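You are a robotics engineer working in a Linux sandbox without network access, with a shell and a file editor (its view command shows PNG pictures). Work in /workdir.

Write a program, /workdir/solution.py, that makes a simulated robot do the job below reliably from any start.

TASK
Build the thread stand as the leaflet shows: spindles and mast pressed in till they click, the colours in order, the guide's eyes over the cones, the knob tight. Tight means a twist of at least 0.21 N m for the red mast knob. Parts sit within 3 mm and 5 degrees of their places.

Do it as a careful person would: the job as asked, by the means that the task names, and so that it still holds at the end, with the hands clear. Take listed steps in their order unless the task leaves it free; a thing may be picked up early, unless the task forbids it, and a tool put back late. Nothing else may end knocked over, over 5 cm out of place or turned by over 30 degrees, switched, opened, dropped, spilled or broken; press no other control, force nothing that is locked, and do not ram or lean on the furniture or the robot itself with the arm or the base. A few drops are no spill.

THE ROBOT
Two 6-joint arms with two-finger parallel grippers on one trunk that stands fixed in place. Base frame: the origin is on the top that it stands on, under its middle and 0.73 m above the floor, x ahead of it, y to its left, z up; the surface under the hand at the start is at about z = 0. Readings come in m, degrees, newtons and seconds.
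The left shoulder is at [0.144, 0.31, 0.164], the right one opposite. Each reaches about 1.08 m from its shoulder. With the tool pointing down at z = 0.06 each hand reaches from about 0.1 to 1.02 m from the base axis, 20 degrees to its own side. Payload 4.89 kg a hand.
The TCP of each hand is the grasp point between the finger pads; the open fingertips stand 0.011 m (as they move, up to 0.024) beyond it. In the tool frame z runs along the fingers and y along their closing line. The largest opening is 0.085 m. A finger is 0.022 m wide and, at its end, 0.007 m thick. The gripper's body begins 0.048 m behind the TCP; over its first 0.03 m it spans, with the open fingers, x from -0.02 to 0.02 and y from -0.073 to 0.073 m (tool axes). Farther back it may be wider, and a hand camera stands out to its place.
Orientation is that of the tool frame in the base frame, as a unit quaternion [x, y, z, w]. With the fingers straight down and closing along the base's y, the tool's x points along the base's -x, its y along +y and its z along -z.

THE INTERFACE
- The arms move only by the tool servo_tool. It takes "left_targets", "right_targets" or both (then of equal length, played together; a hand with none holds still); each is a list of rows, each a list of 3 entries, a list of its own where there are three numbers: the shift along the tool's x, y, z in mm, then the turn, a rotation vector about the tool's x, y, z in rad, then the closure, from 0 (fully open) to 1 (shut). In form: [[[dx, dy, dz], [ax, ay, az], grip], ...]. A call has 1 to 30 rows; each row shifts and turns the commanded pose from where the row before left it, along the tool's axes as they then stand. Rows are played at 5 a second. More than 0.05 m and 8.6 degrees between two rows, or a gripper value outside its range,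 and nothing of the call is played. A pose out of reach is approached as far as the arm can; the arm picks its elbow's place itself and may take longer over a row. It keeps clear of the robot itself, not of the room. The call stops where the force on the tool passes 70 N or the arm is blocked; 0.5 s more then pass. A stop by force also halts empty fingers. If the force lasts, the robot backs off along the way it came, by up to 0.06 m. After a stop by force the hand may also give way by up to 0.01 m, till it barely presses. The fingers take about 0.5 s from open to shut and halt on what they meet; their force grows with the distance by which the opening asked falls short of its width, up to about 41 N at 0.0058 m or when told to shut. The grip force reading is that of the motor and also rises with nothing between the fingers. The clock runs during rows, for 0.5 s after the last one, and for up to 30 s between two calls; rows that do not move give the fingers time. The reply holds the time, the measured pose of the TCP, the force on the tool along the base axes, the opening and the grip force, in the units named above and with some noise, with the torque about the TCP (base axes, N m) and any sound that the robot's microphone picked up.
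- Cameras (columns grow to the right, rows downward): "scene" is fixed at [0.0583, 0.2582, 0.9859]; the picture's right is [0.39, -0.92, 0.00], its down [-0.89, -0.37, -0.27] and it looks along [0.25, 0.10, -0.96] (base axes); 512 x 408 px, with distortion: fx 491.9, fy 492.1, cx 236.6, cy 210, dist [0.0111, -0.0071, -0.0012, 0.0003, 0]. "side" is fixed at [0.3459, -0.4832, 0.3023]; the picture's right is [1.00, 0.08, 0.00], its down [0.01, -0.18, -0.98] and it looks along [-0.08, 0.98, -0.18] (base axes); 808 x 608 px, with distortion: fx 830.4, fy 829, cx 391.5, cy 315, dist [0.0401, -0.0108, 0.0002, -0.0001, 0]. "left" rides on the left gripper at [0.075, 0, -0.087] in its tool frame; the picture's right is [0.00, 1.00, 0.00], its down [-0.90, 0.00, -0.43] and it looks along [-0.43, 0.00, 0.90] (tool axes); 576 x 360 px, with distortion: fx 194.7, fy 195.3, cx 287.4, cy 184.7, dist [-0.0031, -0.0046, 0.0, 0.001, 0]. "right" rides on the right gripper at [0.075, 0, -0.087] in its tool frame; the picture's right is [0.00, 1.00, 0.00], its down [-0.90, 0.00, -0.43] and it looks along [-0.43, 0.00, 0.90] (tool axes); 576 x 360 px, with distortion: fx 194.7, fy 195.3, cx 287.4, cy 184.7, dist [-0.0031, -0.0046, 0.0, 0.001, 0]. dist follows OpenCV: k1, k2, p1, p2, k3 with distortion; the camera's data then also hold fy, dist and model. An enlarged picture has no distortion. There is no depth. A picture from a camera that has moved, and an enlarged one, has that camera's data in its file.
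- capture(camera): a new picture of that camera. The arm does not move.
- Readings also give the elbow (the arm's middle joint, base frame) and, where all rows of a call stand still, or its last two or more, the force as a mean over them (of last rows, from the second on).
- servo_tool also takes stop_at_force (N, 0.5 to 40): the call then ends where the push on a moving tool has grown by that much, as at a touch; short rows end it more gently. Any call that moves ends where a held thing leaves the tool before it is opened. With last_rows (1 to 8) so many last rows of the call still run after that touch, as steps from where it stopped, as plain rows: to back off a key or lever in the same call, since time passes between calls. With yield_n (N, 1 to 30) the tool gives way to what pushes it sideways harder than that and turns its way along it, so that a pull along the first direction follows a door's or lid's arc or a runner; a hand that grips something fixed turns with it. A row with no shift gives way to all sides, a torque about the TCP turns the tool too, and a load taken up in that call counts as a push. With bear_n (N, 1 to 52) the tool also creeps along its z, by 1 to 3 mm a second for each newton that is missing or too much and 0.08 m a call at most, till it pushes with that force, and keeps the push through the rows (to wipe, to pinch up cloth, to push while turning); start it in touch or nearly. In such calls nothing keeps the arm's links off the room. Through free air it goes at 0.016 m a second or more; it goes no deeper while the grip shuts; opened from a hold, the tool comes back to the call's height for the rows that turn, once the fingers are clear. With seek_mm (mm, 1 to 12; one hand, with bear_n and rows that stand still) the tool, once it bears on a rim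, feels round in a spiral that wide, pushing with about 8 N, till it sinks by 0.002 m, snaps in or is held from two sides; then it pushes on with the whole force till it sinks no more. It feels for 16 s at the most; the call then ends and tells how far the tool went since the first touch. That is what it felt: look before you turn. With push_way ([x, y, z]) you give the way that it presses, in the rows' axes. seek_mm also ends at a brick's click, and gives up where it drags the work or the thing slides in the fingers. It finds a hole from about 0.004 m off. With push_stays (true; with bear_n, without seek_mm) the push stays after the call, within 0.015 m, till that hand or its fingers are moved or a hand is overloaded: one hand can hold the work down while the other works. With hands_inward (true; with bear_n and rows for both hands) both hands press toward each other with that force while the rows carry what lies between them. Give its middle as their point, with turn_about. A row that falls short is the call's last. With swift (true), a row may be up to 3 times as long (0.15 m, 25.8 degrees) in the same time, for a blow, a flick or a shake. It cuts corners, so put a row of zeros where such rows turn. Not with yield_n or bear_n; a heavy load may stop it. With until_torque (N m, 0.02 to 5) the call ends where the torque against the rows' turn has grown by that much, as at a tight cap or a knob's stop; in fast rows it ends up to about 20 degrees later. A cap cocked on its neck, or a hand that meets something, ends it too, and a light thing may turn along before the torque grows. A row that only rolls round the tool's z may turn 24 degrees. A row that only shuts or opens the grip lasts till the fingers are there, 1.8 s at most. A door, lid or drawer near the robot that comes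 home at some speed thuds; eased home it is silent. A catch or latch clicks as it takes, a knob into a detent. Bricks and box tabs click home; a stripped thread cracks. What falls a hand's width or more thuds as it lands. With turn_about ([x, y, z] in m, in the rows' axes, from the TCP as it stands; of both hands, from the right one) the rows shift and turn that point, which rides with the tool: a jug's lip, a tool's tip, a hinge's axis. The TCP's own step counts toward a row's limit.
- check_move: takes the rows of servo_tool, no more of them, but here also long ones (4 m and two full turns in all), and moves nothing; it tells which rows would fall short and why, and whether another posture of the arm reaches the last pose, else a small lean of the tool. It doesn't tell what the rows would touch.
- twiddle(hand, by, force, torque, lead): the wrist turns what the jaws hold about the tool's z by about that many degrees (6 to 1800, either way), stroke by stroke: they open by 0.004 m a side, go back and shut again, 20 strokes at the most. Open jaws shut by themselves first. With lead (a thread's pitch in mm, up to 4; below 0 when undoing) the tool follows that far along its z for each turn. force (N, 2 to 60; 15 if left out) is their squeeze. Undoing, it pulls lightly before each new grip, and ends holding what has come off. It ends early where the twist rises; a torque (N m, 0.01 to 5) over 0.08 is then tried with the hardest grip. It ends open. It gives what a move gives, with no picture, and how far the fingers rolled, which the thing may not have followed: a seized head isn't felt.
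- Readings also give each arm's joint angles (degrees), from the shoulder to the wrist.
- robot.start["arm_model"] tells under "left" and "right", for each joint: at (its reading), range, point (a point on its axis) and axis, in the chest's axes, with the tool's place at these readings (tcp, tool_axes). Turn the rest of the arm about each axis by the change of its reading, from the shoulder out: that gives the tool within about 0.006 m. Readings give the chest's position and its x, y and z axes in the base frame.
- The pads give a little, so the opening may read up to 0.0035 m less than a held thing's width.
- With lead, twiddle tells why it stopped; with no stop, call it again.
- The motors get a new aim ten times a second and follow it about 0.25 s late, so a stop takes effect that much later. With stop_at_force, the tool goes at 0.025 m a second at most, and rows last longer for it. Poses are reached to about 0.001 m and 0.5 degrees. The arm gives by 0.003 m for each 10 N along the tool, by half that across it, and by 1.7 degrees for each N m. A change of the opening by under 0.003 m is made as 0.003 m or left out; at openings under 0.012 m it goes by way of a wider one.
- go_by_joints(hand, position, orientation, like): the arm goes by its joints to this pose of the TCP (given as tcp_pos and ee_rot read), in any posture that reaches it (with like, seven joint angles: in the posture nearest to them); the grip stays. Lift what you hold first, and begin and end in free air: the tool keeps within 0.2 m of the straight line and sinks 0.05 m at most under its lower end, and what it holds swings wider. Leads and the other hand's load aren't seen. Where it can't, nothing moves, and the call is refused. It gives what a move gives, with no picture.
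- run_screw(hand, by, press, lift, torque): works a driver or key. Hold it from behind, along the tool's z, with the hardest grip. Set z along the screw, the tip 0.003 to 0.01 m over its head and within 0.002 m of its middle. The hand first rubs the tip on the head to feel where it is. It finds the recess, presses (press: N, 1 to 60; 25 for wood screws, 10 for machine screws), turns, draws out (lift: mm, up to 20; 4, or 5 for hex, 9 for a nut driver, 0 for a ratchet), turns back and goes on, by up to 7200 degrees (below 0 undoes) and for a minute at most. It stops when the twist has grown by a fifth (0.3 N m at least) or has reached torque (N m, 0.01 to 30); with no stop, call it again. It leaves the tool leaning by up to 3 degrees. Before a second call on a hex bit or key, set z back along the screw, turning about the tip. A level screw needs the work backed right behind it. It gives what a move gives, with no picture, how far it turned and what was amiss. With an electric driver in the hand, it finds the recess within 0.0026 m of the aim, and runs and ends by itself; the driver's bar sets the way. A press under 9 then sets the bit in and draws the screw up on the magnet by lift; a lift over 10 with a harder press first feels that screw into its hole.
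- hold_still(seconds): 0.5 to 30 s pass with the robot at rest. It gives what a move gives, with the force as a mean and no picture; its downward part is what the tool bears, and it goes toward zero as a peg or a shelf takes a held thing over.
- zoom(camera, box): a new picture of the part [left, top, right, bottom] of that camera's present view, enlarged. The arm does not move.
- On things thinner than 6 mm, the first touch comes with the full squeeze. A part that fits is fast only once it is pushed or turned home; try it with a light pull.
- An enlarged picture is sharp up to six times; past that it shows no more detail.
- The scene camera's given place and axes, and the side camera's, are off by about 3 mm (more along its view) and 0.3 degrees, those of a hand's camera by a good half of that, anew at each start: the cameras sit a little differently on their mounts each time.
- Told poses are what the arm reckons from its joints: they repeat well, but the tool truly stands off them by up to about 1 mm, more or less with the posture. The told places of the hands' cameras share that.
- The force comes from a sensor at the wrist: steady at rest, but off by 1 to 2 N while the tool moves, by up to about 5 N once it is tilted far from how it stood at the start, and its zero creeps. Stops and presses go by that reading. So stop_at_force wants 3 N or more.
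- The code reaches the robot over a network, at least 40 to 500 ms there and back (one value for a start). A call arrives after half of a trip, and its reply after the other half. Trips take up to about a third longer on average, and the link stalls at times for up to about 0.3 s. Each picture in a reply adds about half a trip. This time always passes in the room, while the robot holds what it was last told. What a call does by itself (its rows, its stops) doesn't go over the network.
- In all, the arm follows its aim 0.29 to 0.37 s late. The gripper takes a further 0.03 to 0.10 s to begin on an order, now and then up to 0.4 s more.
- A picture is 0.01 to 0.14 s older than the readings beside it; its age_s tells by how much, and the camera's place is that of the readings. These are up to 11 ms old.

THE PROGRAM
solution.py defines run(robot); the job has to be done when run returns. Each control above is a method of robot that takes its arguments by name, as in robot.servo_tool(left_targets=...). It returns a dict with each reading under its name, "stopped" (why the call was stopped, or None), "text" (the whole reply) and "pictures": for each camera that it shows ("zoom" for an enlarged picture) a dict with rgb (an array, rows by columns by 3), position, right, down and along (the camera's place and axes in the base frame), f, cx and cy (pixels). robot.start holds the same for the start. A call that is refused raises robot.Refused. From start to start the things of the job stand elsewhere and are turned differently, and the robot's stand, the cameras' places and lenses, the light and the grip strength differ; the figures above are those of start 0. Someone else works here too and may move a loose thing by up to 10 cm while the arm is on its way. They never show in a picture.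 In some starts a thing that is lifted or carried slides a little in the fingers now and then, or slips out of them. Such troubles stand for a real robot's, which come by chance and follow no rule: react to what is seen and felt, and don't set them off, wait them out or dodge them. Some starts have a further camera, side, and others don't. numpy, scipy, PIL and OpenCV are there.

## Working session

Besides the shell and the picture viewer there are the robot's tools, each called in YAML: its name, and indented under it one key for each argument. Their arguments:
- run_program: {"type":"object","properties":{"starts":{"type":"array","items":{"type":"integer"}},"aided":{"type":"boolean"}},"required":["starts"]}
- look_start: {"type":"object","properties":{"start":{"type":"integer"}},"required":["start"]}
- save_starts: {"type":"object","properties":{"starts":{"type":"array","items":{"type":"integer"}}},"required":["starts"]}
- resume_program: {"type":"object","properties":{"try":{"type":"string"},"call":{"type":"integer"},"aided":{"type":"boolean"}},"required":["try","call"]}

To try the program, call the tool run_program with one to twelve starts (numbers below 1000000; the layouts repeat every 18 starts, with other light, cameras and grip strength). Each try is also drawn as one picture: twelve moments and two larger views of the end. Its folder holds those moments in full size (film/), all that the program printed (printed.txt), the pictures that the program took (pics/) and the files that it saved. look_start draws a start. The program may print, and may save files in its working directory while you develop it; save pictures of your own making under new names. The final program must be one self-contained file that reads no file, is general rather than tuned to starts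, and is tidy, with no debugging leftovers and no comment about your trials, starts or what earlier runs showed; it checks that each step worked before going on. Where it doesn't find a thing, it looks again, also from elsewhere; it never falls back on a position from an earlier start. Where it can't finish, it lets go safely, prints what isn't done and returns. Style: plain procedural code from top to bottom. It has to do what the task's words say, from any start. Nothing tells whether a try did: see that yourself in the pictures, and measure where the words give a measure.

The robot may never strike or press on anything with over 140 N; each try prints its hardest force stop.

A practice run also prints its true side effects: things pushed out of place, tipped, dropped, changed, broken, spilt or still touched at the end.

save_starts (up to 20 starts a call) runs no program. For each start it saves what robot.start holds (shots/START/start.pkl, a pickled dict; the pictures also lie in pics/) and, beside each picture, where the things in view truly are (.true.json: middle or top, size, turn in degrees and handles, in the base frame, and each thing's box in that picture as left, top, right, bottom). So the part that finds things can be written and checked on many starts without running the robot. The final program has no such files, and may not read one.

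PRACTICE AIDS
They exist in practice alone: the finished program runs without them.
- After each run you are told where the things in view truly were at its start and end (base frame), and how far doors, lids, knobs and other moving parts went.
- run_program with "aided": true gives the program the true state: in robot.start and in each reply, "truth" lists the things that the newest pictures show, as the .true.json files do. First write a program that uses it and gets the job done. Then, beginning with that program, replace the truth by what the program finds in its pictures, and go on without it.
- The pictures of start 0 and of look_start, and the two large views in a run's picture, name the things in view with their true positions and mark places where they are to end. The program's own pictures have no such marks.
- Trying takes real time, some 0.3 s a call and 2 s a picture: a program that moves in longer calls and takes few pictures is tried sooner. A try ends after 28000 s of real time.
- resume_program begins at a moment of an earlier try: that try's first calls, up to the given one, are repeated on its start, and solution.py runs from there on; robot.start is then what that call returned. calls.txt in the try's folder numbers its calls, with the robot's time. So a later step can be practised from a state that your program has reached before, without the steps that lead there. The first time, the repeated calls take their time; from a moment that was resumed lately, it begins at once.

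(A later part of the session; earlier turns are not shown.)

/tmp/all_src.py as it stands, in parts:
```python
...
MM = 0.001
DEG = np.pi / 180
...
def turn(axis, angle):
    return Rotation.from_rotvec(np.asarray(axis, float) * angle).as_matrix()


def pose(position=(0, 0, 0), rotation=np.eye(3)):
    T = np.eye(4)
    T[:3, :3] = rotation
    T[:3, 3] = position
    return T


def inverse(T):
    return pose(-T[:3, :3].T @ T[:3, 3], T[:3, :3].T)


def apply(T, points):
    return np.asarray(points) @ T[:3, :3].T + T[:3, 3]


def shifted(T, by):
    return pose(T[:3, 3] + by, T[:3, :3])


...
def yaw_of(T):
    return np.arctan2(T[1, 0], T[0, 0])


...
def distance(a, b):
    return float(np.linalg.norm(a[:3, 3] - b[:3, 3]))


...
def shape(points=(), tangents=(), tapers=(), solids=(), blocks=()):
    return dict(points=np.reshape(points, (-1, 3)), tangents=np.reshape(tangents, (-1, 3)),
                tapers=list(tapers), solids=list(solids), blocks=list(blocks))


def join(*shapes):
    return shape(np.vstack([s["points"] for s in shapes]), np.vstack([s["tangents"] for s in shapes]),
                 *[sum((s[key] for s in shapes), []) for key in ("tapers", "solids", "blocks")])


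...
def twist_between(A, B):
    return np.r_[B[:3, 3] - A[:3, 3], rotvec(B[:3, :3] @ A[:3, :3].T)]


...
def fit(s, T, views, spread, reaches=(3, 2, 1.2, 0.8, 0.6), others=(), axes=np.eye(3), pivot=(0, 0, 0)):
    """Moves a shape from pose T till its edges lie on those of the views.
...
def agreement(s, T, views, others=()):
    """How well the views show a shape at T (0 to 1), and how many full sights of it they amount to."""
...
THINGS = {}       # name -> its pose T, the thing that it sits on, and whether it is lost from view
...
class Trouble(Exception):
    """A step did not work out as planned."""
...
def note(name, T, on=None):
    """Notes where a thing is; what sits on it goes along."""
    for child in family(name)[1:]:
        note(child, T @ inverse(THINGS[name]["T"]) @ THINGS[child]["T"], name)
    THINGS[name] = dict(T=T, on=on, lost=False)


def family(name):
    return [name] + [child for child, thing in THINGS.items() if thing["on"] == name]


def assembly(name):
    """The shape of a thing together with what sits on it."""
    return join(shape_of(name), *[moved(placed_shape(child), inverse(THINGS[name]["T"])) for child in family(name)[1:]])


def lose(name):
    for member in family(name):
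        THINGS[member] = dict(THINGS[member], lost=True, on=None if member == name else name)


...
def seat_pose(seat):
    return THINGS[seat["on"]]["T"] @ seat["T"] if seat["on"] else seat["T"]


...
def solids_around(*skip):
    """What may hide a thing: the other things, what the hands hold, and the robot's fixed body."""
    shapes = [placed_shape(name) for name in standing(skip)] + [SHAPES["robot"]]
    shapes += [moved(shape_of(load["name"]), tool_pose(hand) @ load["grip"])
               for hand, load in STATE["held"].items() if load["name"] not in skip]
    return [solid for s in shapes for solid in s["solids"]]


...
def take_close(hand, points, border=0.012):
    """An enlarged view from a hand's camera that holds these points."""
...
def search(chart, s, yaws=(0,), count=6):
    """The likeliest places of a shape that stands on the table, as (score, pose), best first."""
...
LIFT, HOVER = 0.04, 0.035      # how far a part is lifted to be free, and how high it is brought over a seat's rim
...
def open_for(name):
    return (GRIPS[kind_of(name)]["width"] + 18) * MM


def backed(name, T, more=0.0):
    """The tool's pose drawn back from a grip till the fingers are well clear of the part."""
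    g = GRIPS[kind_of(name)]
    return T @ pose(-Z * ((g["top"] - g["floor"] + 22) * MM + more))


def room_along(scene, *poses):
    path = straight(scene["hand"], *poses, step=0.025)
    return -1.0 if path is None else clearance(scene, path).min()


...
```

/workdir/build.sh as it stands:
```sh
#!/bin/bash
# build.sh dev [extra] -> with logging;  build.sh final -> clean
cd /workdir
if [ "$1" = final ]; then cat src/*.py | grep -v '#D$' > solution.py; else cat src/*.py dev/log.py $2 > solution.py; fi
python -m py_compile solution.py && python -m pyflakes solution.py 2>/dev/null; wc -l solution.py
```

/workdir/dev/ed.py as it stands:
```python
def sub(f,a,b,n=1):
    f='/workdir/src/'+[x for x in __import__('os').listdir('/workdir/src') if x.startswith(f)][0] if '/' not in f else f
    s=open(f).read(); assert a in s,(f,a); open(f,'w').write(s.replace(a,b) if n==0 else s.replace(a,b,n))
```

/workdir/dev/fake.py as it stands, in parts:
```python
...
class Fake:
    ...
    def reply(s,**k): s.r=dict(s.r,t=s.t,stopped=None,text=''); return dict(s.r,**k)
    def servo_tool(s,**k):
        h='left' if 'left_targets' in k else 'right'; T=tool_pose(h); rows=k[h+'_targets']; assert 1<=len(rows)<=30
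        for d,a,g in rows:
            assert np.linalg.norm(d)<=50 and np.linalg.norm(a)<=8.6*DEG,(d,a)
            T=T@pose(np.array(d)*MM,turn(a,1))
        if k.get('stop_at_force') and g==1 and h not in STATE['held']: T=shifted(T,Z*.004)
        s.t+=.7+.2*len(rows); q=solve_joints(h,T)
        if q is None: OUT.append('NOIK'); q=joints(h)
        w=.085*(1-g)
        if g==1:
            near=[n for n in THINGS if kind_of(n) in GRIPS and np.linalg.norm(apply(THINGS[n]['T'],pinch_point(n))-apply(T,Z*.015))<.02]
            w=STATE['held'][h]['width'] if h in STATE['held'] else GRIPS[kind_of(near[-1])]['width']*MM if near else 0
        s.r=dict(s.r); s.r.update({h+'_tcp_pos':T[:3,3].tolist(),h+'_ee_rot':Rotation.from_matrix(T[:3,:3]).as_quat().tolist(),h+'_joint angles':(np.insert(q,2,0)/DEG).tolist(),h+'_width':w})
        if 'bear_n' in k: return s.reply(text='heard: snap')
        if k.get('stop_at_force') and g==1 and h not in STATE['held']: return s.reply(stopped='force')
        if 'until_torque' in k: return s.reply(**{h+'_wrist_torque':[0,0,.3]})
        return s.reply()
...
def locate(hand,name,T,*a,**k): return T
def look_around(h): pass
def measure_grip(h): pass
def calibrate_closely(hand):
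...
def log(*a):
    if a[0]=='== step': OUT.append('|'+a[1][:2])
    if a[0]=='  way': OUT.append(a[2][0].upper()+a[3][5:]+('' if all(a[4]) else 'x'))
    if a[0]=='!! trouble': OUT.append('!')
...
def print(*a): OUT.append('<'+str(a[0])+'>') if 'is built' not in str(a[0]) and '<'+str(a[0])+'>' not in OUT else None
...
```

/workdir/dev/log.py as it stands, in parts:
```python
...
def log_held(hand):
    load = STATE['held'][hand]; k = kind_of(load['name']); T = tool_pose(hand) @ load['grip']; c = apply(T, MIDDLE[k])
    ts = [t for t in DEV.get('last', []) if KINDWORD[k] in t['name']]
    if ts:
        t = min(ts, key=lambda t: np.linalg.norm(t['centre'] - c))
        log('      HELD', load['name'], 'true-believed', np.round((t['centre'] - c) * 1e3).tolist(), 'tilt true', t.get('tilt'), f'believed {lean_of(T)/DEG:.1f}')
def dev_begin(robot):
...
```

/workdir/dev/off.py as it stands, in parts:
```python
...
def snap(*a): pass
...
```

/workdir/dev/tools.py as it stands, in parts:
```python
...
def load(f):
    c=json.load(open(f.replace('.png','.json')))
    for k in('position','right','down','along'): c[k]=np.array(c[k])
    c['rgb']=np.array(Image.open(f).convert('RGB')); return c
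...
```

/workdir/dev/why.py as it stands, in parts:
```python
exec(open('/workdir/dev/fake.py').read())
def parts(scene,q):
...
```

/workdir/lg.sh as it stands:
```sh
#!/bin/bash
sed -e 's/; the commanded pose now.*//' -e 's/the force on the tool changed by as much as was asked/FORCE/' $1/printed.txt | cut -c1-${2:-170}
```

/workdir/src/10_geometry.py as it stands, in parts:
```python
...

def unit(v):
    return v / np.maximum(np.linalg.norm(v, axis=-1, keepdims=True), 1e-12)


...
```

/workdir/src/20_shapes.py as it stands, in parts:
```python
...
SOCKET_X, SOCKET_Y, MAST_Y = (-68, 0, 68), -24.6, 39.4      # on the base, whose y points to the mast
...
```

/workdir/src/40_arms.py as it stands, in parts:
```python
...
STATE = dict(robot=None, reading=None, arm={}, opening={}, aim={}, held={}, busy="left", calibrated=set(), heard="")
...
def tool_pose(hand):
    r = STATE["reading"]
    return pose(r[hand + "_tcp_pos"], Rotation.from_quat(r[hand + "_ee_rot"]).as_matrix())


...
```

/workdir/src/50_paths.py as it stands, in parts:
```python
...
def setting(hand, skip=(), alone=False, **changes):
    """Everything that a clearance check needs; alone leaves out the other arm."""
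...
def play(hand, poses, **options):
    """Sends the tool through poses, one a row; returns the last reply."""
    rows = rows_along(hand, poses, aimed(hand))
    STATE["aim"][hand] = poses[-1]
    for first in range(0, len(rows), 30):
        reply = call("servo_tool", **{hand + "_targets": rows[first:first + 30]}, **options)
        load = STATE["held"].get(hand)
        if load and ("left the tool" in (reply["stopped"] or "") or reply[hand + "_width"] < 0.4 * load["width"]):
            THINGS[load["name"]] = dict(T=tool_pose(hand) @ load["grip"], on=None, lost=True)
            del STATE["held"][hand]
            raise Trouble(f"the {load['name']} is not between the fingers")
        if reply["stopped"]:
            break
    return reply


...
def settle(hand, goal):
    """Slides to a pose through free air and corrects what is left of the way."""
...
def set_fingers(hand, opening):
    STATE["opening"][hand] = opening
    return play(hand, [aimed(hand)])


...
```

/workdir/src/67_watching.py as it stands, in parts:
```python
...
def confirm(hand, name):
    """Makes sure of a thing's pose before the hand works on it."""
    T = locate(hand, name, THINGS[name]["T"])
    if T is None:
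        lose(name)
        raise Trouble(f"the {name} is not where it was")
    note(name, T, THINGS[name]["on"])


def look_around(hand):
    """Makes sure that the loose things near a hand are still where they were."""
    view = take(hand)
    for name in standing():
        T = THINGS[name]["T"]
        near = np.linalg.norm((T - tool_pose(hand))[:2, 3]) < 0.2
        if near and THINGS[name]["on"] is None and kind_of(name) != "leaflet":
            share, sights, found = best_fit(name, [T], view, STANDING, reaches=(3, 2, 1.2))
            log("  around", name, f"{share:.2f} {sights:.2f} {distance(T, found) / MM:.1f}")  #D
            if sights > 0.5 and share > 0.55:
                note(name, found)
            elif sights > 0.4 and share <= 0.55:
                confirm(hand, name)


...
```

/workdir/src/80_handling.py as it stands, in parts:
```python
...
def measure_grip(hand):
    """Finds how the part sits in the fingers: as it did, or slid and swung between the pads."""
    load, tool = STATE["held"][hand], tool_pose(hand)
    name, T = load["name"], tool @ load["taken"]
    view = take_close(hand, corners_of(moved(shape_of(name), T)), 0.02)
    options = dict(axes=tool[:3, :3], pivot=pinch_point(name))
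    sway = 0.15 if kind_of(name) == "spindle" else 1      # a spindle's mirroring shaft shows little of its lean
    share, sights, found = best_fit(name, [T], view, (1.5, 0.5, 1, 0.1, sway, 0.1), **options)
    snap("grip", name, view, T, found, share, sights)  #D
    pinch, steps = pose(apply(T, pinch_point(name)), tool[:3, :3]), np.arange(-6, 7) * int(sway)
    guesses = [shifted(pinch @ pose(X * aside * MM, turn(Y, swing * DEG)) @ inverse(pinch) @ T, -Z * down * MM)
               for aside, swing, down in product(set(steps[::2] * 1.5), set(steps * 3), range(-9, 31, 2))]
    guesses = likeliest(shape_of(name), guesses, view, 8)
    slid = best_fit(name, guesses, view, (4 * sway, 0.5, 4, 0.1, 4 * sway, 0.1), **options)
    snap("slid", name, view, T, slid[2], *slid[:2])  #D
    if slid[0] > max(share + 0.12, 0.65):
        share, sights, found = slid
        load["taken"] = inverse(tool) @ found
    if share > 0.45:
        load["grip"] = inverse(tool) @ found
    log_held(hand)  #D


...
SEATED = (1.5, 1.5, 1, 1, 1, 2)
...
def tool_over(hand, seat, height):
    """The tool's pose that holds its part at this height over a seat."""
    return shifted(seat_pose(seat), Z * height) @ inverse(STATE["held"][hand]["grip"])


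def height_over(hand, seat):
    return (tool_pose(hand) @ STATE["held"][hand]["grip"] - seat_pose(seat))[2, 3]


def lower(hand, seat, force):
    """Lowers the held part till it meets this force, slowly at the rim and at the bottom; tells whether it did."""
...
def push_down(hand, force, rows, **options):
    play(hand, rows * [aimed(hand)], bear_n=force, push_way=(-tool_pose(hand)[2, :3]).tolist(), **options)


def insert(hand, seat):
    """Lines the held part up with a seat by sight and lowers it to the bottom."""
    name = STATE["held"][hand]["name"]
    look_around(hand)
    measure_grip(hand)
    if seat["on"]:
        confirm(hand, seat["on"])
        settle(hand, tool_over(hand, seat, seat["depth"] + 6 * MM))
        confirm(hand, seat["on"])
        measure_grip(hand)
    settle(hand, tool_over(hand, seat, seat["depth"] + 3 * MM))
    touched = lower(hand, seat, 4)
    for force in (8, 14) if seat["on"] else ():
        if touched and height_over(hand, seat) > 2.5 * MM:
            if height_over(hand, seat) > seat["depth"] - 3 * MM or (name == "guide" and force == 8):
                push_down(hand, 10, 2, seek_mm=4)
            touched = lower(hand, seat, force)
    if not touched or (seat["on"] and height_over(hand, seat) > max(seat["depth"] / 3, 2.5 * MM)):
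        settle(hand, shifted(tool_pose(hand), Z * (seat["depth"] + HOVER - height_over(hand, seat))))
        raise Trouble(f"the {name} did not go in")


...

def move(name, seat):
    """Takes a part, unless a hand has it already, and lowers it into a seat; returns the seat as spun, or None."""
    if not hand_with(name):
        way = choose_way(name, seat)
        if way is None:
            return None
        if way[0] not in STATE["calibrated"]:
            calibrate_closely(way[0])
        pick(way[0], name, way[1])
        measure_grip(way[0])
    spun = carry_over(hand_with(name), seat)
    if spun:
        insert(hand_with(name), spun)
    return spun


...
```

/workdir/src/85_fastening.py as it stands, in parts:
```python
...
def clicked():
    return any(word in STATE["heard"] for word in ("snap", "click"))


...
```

```bash
cd /workdir; grep -v -e "around" -e "^find" runs/018_start30/log.txt | grep -e "==" -e "!!" -e HELD -e lowered -e heard -e twist -e "twiddle" -e "'by'" | cut -c1-170 | awk '{printf "%s | ", $0} /==/ {print ""}' | sed 's/  */ /g; s/true-believed//g; s/tilt true/t/g; s/believed/b/g' | cut -c1-700
```

```text
== step spindle 3 | 
 HELD spindle 3  [1.0, -1.0, 0.0] t 0 b 0.1 | HELD spindle 3  [-0.0, -0.0, 0.0] t 0 b 0.5 | HELD spindle 3  [1.0, -1.0, 1.0] t 0 b 0.4 | lowered to 1.1 | #48 t109 r n5 {'stop_at_force': 15} [272.8, 185.8, 99.7] F [-0.8, -2.1, 14.7] w10.1 ['heard: snap'] | == step spindle 2 | 
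 HELD spindle 2  [0.0, -1.0, 1.0] t 0 b 0.1 | HELD spindle 2  [1.0, -1.0, 1.0] t 0 b 0.1 | HELD spindle 2  [1.0, -1.0, 1.0] t 0 b 0.1 | lowered to 1.0 | #73 t138 r n5 {'stop_at_force': 15} [279.1, 251.7, 100.2] F [0.1, 0.8, -1.7] w10.1 ['heard: snap', 'stopped in row 5 (right hand): FORCE'] | == step spindle 1 | 
 HELD spindle 1  [1.0, 0.0, 1.0] t 0 b 0.1 | HELD spindle 1  [1.0, 0.0, 0.0] t 0 b 0.4 | HELD spindle 1  [0.0, -0.0, 0.0] t 0 b 0.2 | lowered to 1.4 | #97 t162 r n5 {'stop_at_force': 15} [278.8, 319.3, 101.2] F [-1.7, -2.7, 12.2] w10.1 ['heard: snap'] | == step holder 1 | 
 HELD holder 1  [0.0, -0.0, 1.0] t 0 b 0.1 | HELD holder 1  [1.0, -0.0, 0.0] t 0 b 0.1 | HELD holder 1  [1.0, 0.0, 1.0] t 0 b 0.1 | lowered to -0.5 | == step holder 2 | 
 HELD holder 2  [0.0, 0.0, 1.0] t 0 b 0.0 | HELD holder 2  [0.0, -0.0, 1.0] t 0 b 0.3 | HELD holder 2  [0.0, -0.0, 1.0] t 0 b 0.3 | lowered to 0.1 | == step holder 3 | 
 HELD holder 3  [1.0, -0.0, 1.0] t 0 b 0.2 | HELD holder 3  [0.0, 0.0, 1.0] t 0 b 0.2 | HELD holder 3  [1.0, -0.0, 1.0] t 0 b 0.3 | lowered to 0.2 | == step teal cone | 
 HELD teal cone  [1.0, -0.0, 1.0] t 0 b 0.2 | HELD teal cone  [1.0, -0.0, 1.0] t 0 b 0.3 | HELD teal cone  [1.0, 0.0, 0.0] t 0 b 0.1 | lowered to 0.5 | == step cream cone | 
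 HELD cream cone  [0.0, -0.0, 0.0] t 0 b 0.1 | HELD cream cone  [0.0, -0.0, 1.0] t 0 b 0.2 | HELD cream cone  [1.0, -0.0, 1.0] t 0 b 0.2 | lowered to 0.7 | == step pink cone | 
 HELD pink cone  [1.0, -0.0, 1.0] t 0 b 0.2 | HELD pink cone  [1.0, 0.0, 1.0] t 0 b 0.1 | HELD pink cone  [1.0, -0.0, 1.0] t 0 b 0.1 | lowered to 0.3 | == step mast | 
 HELD mast  [0.0, -0.0, -0.0] t 0 b 0.2 | HELD mast  [1.0, -0.0, -0.0] t 0 b 0.2 | HELD mast  [-0.0, -1.0, -1.0] t 0 b 0.4 | lowered to 3.2 | lowered to 3.2 | lowered to 3.2 | #273 t385 r n6 {'bear_n': 25} [339.7, 255.2, 268.7] F [-0.6, -0.2, 25.5] w0.0 ['heard: snap'] | == step guide | 
 HELD guide  [-1.0, -0.0, 0.0] t 0 b 0.3 | HELD guide  [0.0, -0.0, 1.0] t 0 b 0.3 | HELD guide  [0.0, 0.0, 0.0] t 0 b 0.2 | lowered to 1.1 | == step knob | 
 HELD knob  [1.0, 0.0, -0.0] t 0 b 0.6 | HELD knob  [0.0, -1.0, -1.0] t 1 b 0.1 | HELD knob  [1.0, -1.0, -0.0] t 1 b 0.1 | lowered to 1.1 | #334 t532 l n0 {'by': 1800, 'force': 15, 'torque': 0.28, 'lead': 1.0} [340.8, 255.3, 265.7] F [0.2, -0.2, 0.5] w46.8 ['fingers rolled: 1020.0', 'strokes: 7'] | #335 t595 l n0 {'by': 1800, 'force': 15, 'torque': 0.28, 'lead': 1.0} [340.8, 255.3, 262.8] F [0.3, 0.1, 0.2] w45.7 ['fingers rolled: 900.0', 'strokes: 6'] | #336 t632 l n0 {'by': 1800, 'force': 15, 'torque': 0.28, 'lead': 1.0} [340.5, 255.2, 262.2] F [0.2, -0.1, 0.4] w46.1 ['fingers rolled: 239.0', 'strokes: 4', 'stopped: | twist 0.02 [-0.03, -0.04, -0.28] stopped in row 3 (left hand): the torque
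```

```bash
cd /workdir && awk '/== step guide/{n++} n==1' runs/018_start36/log.txt | grep -v around | cut -c1-200; grep -n "TRUE thread stand base" runs/018_start36/log.txt
```

```text
== step guide
  way guide right tilt 0 [True, True, True, True]
    #316 t449 r n30  [407.7, 385.4, 86.9] F [0.0, -0.6, 0.3] w42.7 
    #317 t450 r n2  [407.9, 408.7, 63.1] F [0.6, -0.9, 0.3] w42.7 
  locate #319 guide a0.93 s1.00 (407.9,409.5,0.5) y85.6 l0.1 d[-0.1, -0.0, 0.2, -0.0, -0.0, -0.0]
    #320 t452 r n1  [407.9, 410.1, 64.6] F [0.6, -1.0, 0.2] w42.7 
    #321 t454 r n8 {'stop_at_force': 5} [407.7, 409.7, 27.2] F [0.3, -0.1, 0.8] w42.7 
    #322 t455 r n1  [407.9, 409.6, 27.7] F [0.8, -0.7, 0.7] w24.7 
      TRUE white thread guide [0.438, 0.408, 0.049] 86.0 0
    #323 t457 r n5  [407.4, 409.9, 67.6] F [0.4, -0.5, 0.1] w24.7 
  grip #324 guide a0.88 s0.95 (407.5,409.8,39.9) y85.6 l0.3 d[0.1, -0.1, -0.5, -0.0, -0.2, 0.0]
  slid #324 guide a0.88 s0.95 (407.5,409.8,39.8) y85.6 l0.4 d[0.1, -0.1, -0.7, -0.0, -0.3, 0.0]
      HELD guide true-believed [1.0, 1.0, -0.0] tilt true 0 believed 0.3
      TRUE white thread guide [0.25, 0.342, 0.289] -15.0 0
    #326 t463 r n21  [257.2, 370.7, 307.7] F [0.5, -0.3, -0.1] w24.7 
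  grip #328 guide a0.92 s0.94 (257.1,370.3,280.1) y-15.4 l0.2 d[-0.0, -0.5, -0.4, 0.1, -0.0, -0.0]
  slid #328 guide a0.92 s0.94 (257.1,370.3,280.1) y-15.4 l0.2 d[-0.0, -0.5, -0.4, 0.1, -0.0, -0.0]
      HELD guide true-believed [1.0, -1.0, -0.0] tilt true 0 believed 0.2
  locate #329 base a0.83 s0.56 (247.6,331.0,1.6) y-15.5 l0.2 d[-0.4, 0.5, 0.7, -0.0, 0.1, 0.0]
      TRUE white thread guide [0.251, 0.34, 0.26] -15.0 0
    #330 t465 r n2  [258.6, 369.2, 278.8] F [0.0, -0.6, 1.1] w24.7 
  locate #331 base a0.89 s0.50 (247.9,330.9,1.7) y-15.5 l0.2 d[0.3, -0.0, 0.2, -0.1, 0.0, -0.0]
  grip #332 guide a0.92 s0.95 (258.7,369.1,251.5) y-15.4 l0.2 d[-0.0, -0.2, -0.1, 0.1, -0.0, -0.0]
  slid #332 guide a0.93 s0.95 (258.7,369.1,251.5) y-15.4 l0.2 d[-0.0, -0.2, -0.1, 0.1, -0.0, -0.0]
      HELD guide true-believed [0.0, -1.0, -0.0] tilt true 0 believed 0.2
      TRUE white thread guide [0.252, 0.34, 0.256] -15.0 0
    #333 t467 r n1  [259.6, 369.4, 275.5] F [0.1, -1.3, 0.2] w24.7 
      TRUE white thread guide [0.251, 0.34, 0.241] -15.0 0
    #334 t469 r n13 {'stop_at_force': 4} [259.1, 369.5, 260.4] F [0.4, -0.9, -0.3] w24.7 ['stopped in row 9 (right hand): FORCE']
  lowered to 15.5
      TRUE black cone holder [0.308, 0.293, 0.052] -163.0 0
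      TRUE teal thread cone [0.308, 0.294, 0.092] 55.0 0
      TRUE white thread guide [0.249, 0.343, 0.225] -17.0 1
      TRUE steel spindle [0.307, 0.294, 0.061] -150.0 0
      TRUE square mast [0.258, 0.373, 0.13] -15.0 0
    #335 t478 r n2 {'bear_n': 10, 'seek_mm': 4} [257.0, 372.1, 244.1] F [0.7, 1.5, -0.7] w24.7 ['the right tool went since the first touch: [-0.0016, 0.0024, 0.0]', 'stopped in row 2 (right hand): it 
    #336 t480 r n2 {'stop_at_force': 8} [257.2, 372.0, 244.1] F [0.8, 1.9, 6.9] w24.7 
  lowered to -0.8
      TRUE white thread guide [0.249, 0.342, 0.285] -17.0 1
    #337 t481 r n4  [257.5, 371.3, 304.0] F [0.2, -1.1, -0.4] w24.7 
    #338 t482 r n1  [257.5, 372.3, 308.2] F [-0.1, -0.9, -0.5] w24.7 
!! trouble the guide did not go in
586:      TRUE thread stand base [0.247, 0.338, 0.021] -14.0 0
```

```bash
cd /workdir && python dev/sn.py 018_start36 328 329 331 && python - <<'EOF'
from PIL import Image
a=Image.open('/workdir/v/a.png'); f=Image.open('/workdir/runs/018_start30/film.png'); print(f.size)
w,h=f.size
g=f.crop((0,int(h*0.6),w,h)); g=g.resize((1680,int(g.size[1]*1680/g.size[0])))
o=Image.new('RGB',(1680,a.size[1]+g.size[1])); o.paste(a,(0,0)); o.paste(g,(0,a.size[1])); o.save('/workdir/v/b.png')
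EOF
grep "locate.* base" runs/018_start36/log.txt | cut -c10-70 | awk 'NR%2==1' | head -32 | tr '\n' ';'; grep mount runs/018_start36/log.txt
```

```text
(1280, 1000)
#20 base a0.90 s1.00 (248.6,332.3,0.5) y-15.6 l0.0 d[1.0, 0.9;#26 base a0.90 s1.00 (247.4,330.7,0.4) y-15.6 l0.1 d[0.1, -1.;#64 base a0.92 s0.68 (248.1,331.4,0.7) y-15.7 l0.1 d[-0.2, -0;#90 base a0.85 s0.58 (247.8,331.5,0.3) y-15.4 l0.1 d[-0.2, 0.;#115 base a0.76 s0.34 (248.2,331.6,0.2) y-15.4 l0.2 d[0.3, 0.;#141 base a0.82 s0.82 (248.2,331.3,0.4) y-15.4 l0.2 d[0.2, -0;#166 base a0.81 s0.67 (248.4,331.3,0.3) y-15.6 l0.1 d[0.4, 0.;#179 base a0.85 s1.00 (247.8,330.2,0.4) y-15.6 l0.1 d[0.4, -0;#199 base a0.81 s0.91 (248.1,330.4,0.3) y-15.5 l0.2 d[-0.3, -;#222 base a0.84 s0.68 (248.1,330.7,0.3) y-15.8 l0.2 d[-0.5, 0;#245 base a0.88 s0.66 (247.9,330.8,0.6) y-15.4 l0.3 d[-0.7, -;#270 base a0.85 s0.78 (248.2,331.0,1.2) y-15.4 l0.2 d[0.1, -0;#294 base a0.93 s0.53 (247.9,331.0,0.7) y-15.7 l0.1 d[0.5, 0.;#306 base a0.87 s1.00 (247.7,331.2,0.7) y-15.5 l0.0 d[-0.1, 0;#331 base a0.89 s0.50 (247.9,330.9,1.7) y-15.5 l0.2 d[0.3, -0;#345 base a0.89 s0.49 (247.4,334.0,1.8) y-14.6 l0.3 d[0.3, 0.;#382 base a0.80 s0.33 (246.9,337.1,1.9) y-14.3 l0.5 d[0.1, -0;#396 base a0.81 s0.33 (246.9,337.0,2.0) y-14.3 l0.5 d[0.2, 0.;#410 base a0.80 s0.34 (246.9,337.1,1.9) y-14.2 l0.4 d[0.1, -0;#424 base a0.81 s0.34 (247.0,337.2,2.1) y-14.2 l0.4 d[-0.2, -;#438 base a0.79 s0.33 (247.1,337.2,2.0) y-14.2 l0.4 d[0.2, -0;mount left 3 [ 3.31  0.47 -0.62  0.13 -0.07  0.03]
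mount right 3 [ 1.03 -1.21  1.1   0.03 -0.03  0.15]
```

View /workdir/v/b.png

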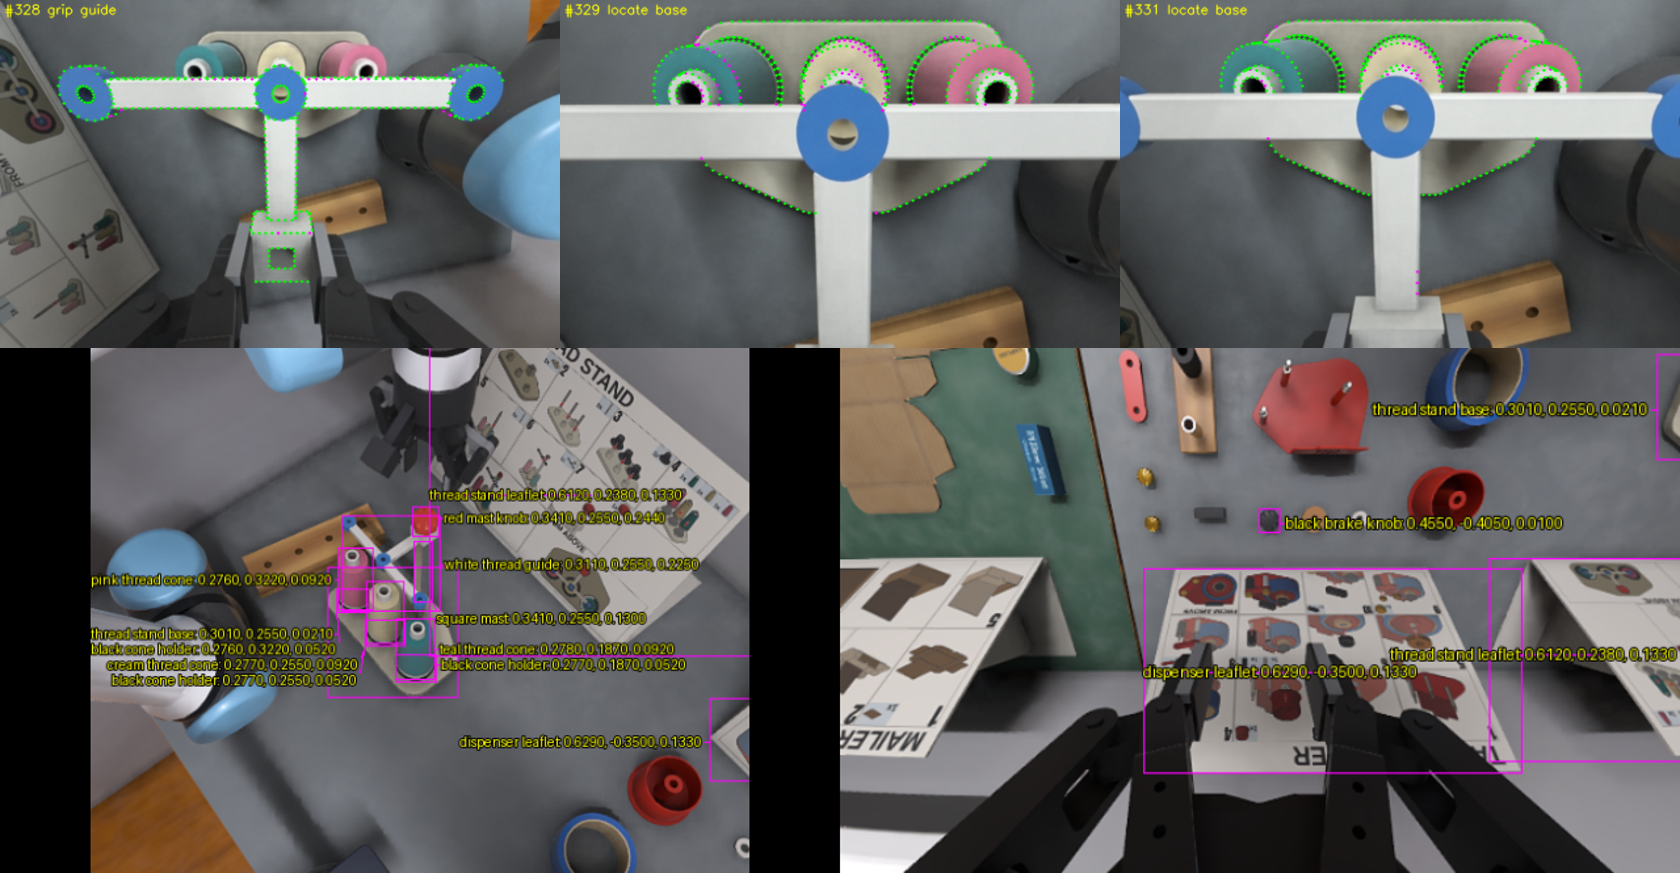

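```bash
cd /workdir && cat > /tmp/e2.py <<'EOF'
exec(open('dev/ed.py').read())
sub('10', '''def unit(v):''', '''def levelled(T):
    return pose(T[:3, 3] * [1, 1, 0], turn(Z, yaw_of(T)))


def unit(v):''')
sub('67', '''    T = locate(hand, name, THINGS[name]["T"])
    if T is None:''', '''    T = locate(hand, name, levelled(THINGS[name]["T"]) if name in ("base", "rack") else THINGS[name]["T"])
    if T is None:''')
sub('67', '''            if sights > 0.5 and share > 0.55:
                note(name, found)
            elif sights > 0.4 and share <= 0.55:
                confirm(hand, name)''', '''            if sights > 0.4 and (share < 0.55 or distance(T, found) > 2.5 * MM):
                confirm(hand, name)''')
s = open('src/80_handling.py').read()
a, b = s.index('def insert'), s.index('def move(')
s = s[:a] + '''def sight_mast(hand):
    """Looks past the held part at the mast's tip, which tells its place better than the base far below does."""
    here, T = tool_pose(hand), THINGS["base"]["T"]
    for aside in (0.03, -0.03):
        if room_along(setting(hand), here, here @ pose(Y * aside)) > 0.004:
            settle(hand, here @ pose(Y * aside))
            break
    whole = assembly("base")
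    tip = (whole["points"][:, 2] > 0.17) & (np.linalg.norm(whole["points"][:, :2] - [0, MAST_Y * MM], axis=1) < 0.02)
    tip = shape(whole["points"][tip], whole["tangents"][tip], solids=whole["solids"])
    view, around = take_close(hand, apply(T, tip["points"])), solids_around(*family("base"))
    found = fit(tip, T, [view], (2, 2, 0.3, 0.01, 0.01, 0.01), (2, 1.2, 0.8, 0.6), around)
    share, sights = agreement(tip, found, [view], around)
    snap("tip", "base", view, T, found, share, sights)  #D
    if share > 0.6 and sights > 0.4:
        note("base", found)


def insert(hand, seat):
    """Lines the held part up with a seat by sight and lowers it to the bottom."""
    name = STATE["held"][hand]["name"]
    look_around(hand)
    measure_grip(hand)
    if seat["on"]:
        confirm(hand, seat["on"])
        if name in ("guide", "knob"):
            sight_mast(hand)
            settle(hand, tool_over(hand, seat, seat["depth"] + HOVER))
        settle(hand, tool_over(hand, seat, seat["depth"] + 6 * MM))
        if name not in ("guide", "knob"):
            confirm(hand, seat["on"])
        measure_grip(hand)
    settle(hand, tool_over(hand, seat, seat["depth"] + 3 * MM))
    touched = lower(hand, seat, 4)
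    for force in (8, 14) if touched and seat["on"] else ():
        if height_over(hand, seat) > 3.5 * MM:
            if height_over(hand, seat) > (12 * MM if name == "guide" else seat["depth"] - 3 * MM):
                push_down(hand, 10, 2, seek_mm=3)
            if height_over(hand, seat) > 2 * MM:
                lower(hand, seat, force)
    if not touched or (seat["on"] and height_over(hand, seat) > max(seat["depth"] / 3, 3.5 * MM)):
        settle(hand, shifted(tool_pose(hand), Z * (seat["depth"] + HOVER - height_over(hand, seat))))
        raise Trouble(f"the {name} did not go in")


def let_go(hand, seat):
    """Opens the fingers, draws them back and checks that the part is in its seat."""
    name = STATE["held"].pop(hand)["name"]
    note(name, seat_pose(seat), seat["on"])
    set_fingers(hand, open_for(name))
    settle(hand, backed(name, tool_pose(hand), 0.01))
    if seat["on"]:
        confirm(hand, seat["on"])
    T = locate(hand, name, seat_pose(seat), SEATED)
    if not clicked() and (T is None or distance(T, seat_pose(seat)) > 3.5 * MM):
        lose(name)
        raise Trouble(f"the {name} does not sit where it was put")
    if not seat["on"]:
        note(name, T)


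''' + s[b:]
open('src/80_handling.py','w').write(s)
sub('dev/fake.py', '''def look_around(h): pass''', '''def look_around(h): pass
def sight_mast(h): pass''')
sub('dev/fake.py', '''        if k.get('stop_at_force') and g==1 and h not in STATE['held']: return s.reply(stopped='force')''', '''        if k.get('stop_at_force') and g==1: return s.reply(stopped='force')''')
EOF
python /tmp/e2.py && ./build.sh dev && cat > dev/sum.py <<'EOF'
"""compact summary of a run's logs: python dev/sum.py 019"""
import sys,glob,re,ast,numpy as np
for d in sorted(glob.glob(f'/workdir/runs/{sys.argv[1]}*')):
    try: L=open(d+'/log.txt').read().split('\n')
    except FileNotFoundError: print(d,'no log'); continue
    out=[]; n=0; low=1
    for l in L:
        m=re.match(r'\s+#(\d+) t(\d+)',l)
        if m:
            n=m[1]; t=m[2]
            if 'seek_mm' in l: out.append(f'seek#{n}')
            if 'heard' in l and 'snap' not in l: out.append(re.search(r"heard[^']*",l)[0]+f'#{n}')
            if 'heard: snap' in l: out.append('*'+(re.search(r"'bear_n': (\d+)",l)[1] if 'bear_n' in l else ''))
            if 'left the tool' in l: out.append(f'LEFT#{n}')
        elif l.startswith('== step'): out.append('|'+l[8:10]+l[-1]*l[-1].isdigit())
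        elif l.startswith('  way') and 'False' not in l: w=re.search(r'(left|right) tilt (-?\d+)',l); out.append(w[1][0].upper()+w[2])
        elif l.startswith('!!'): out.append(f'!!#{n}[{l[11:70]}]')
        elif 'HELD' in l:
            v=ast.literal_eval(re.search(r'\[.*\]',l)[0]); a,b=re.search(r'true (\S+) believed (\S+)',l).groups()
            if np.abs(v).max()>1.5 or abs(float(a)-float(b))>1.6: out.append(f'held{[int(x) for x in v]}t{a}/{b}'.replace(' ',''))
        elif l.startswith('  slid'): sl=l
        elif l.startswith('  accept'): out.append('SLID'+l[8:])
        elif l.startswith('  lowered'):
            h=float(l.split()[-1])
            if not -1.5<h<2.5: out.append(f'low{h:.0f}')
        elif l.startswith('  twist'): out.append('tq'+re.search(r'(-?[\d.]+)\]',l)[1])
        elif l.startswith('  tip'): out.append('tip'+re.search(r' a(\S+) s',l)[1]+re.search(r'd(\[[^,]*,[^,]*)',l)[1].replace(' ','')+']')
        m=re.match(r'  (locate|grip) #(\d+) (.*) a([\d.]+) s([\d.]+)',l)
        if m and float(m[4])<.62: out.append(f'{m[1][0]}#{m[2]}:{m[3][:4]}{m[4][1:]}/{m[5][1:]}')
    P=open(d+'/printed.txt').read().strip().split('\n')[-1][:60]
    print(d.split('/')[-1][4:],f't{t}',' '.join(out).replace(' |','|')[:int(sys.argv[2]) if len(sys.argv)>2 else 900],'=>',P)
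EOF
python - <<'EOF'
exec(open('/workdir/dev/ed.py').read())
sub('80','''        load["taken"] = inverse(tool) @ found
''','''        load["taken"] = inverse(tool) @ found
        log("  accept", np.round(twist_between(T, found) / np.repeat([MM, DEG], 3)).astype(int).tolist())  #D
''')
EOF
./build.sh dev; python dev/sum.py 018
```

```text
1966 solution.py
1967 solution.py
start30 t640 |sp3 R15 *|sp2 R15 *|sp1 R15 *|ho1 R0|ho2 R0|ho3 R0|te R0|cr R0|pi R0|ma R15 low3 low3 low3 *25|gu R0|kn L0 tq-0.28 => The thread stand is built.
start36 t626 L0|sp3 L15 low15 *|sp2 L15 *|sp1 L30 *|ho3 L30|ho1 L30|ho2 R0|te R0|cr R0|pi R0|ma R30 *35|gu R0 low16 seek#335 !!#338[the guide did not go in]|gu low14 seek#349 !!#352[the guide did not go in]|gu R15 low15 seek#386 low-2 !!#389[the guide did not go in]|gu low15 seek#400 !!#403[the guide did not go in]|gu low14 seek#414 low-2 !!#417[the guide did not go in]|gu low15 seek#428 low-2 !!#431[the guide did not go in]|gu low14 seek#442 low-2 !!#445[the guide did not go in] => Not done: guide, knob
```

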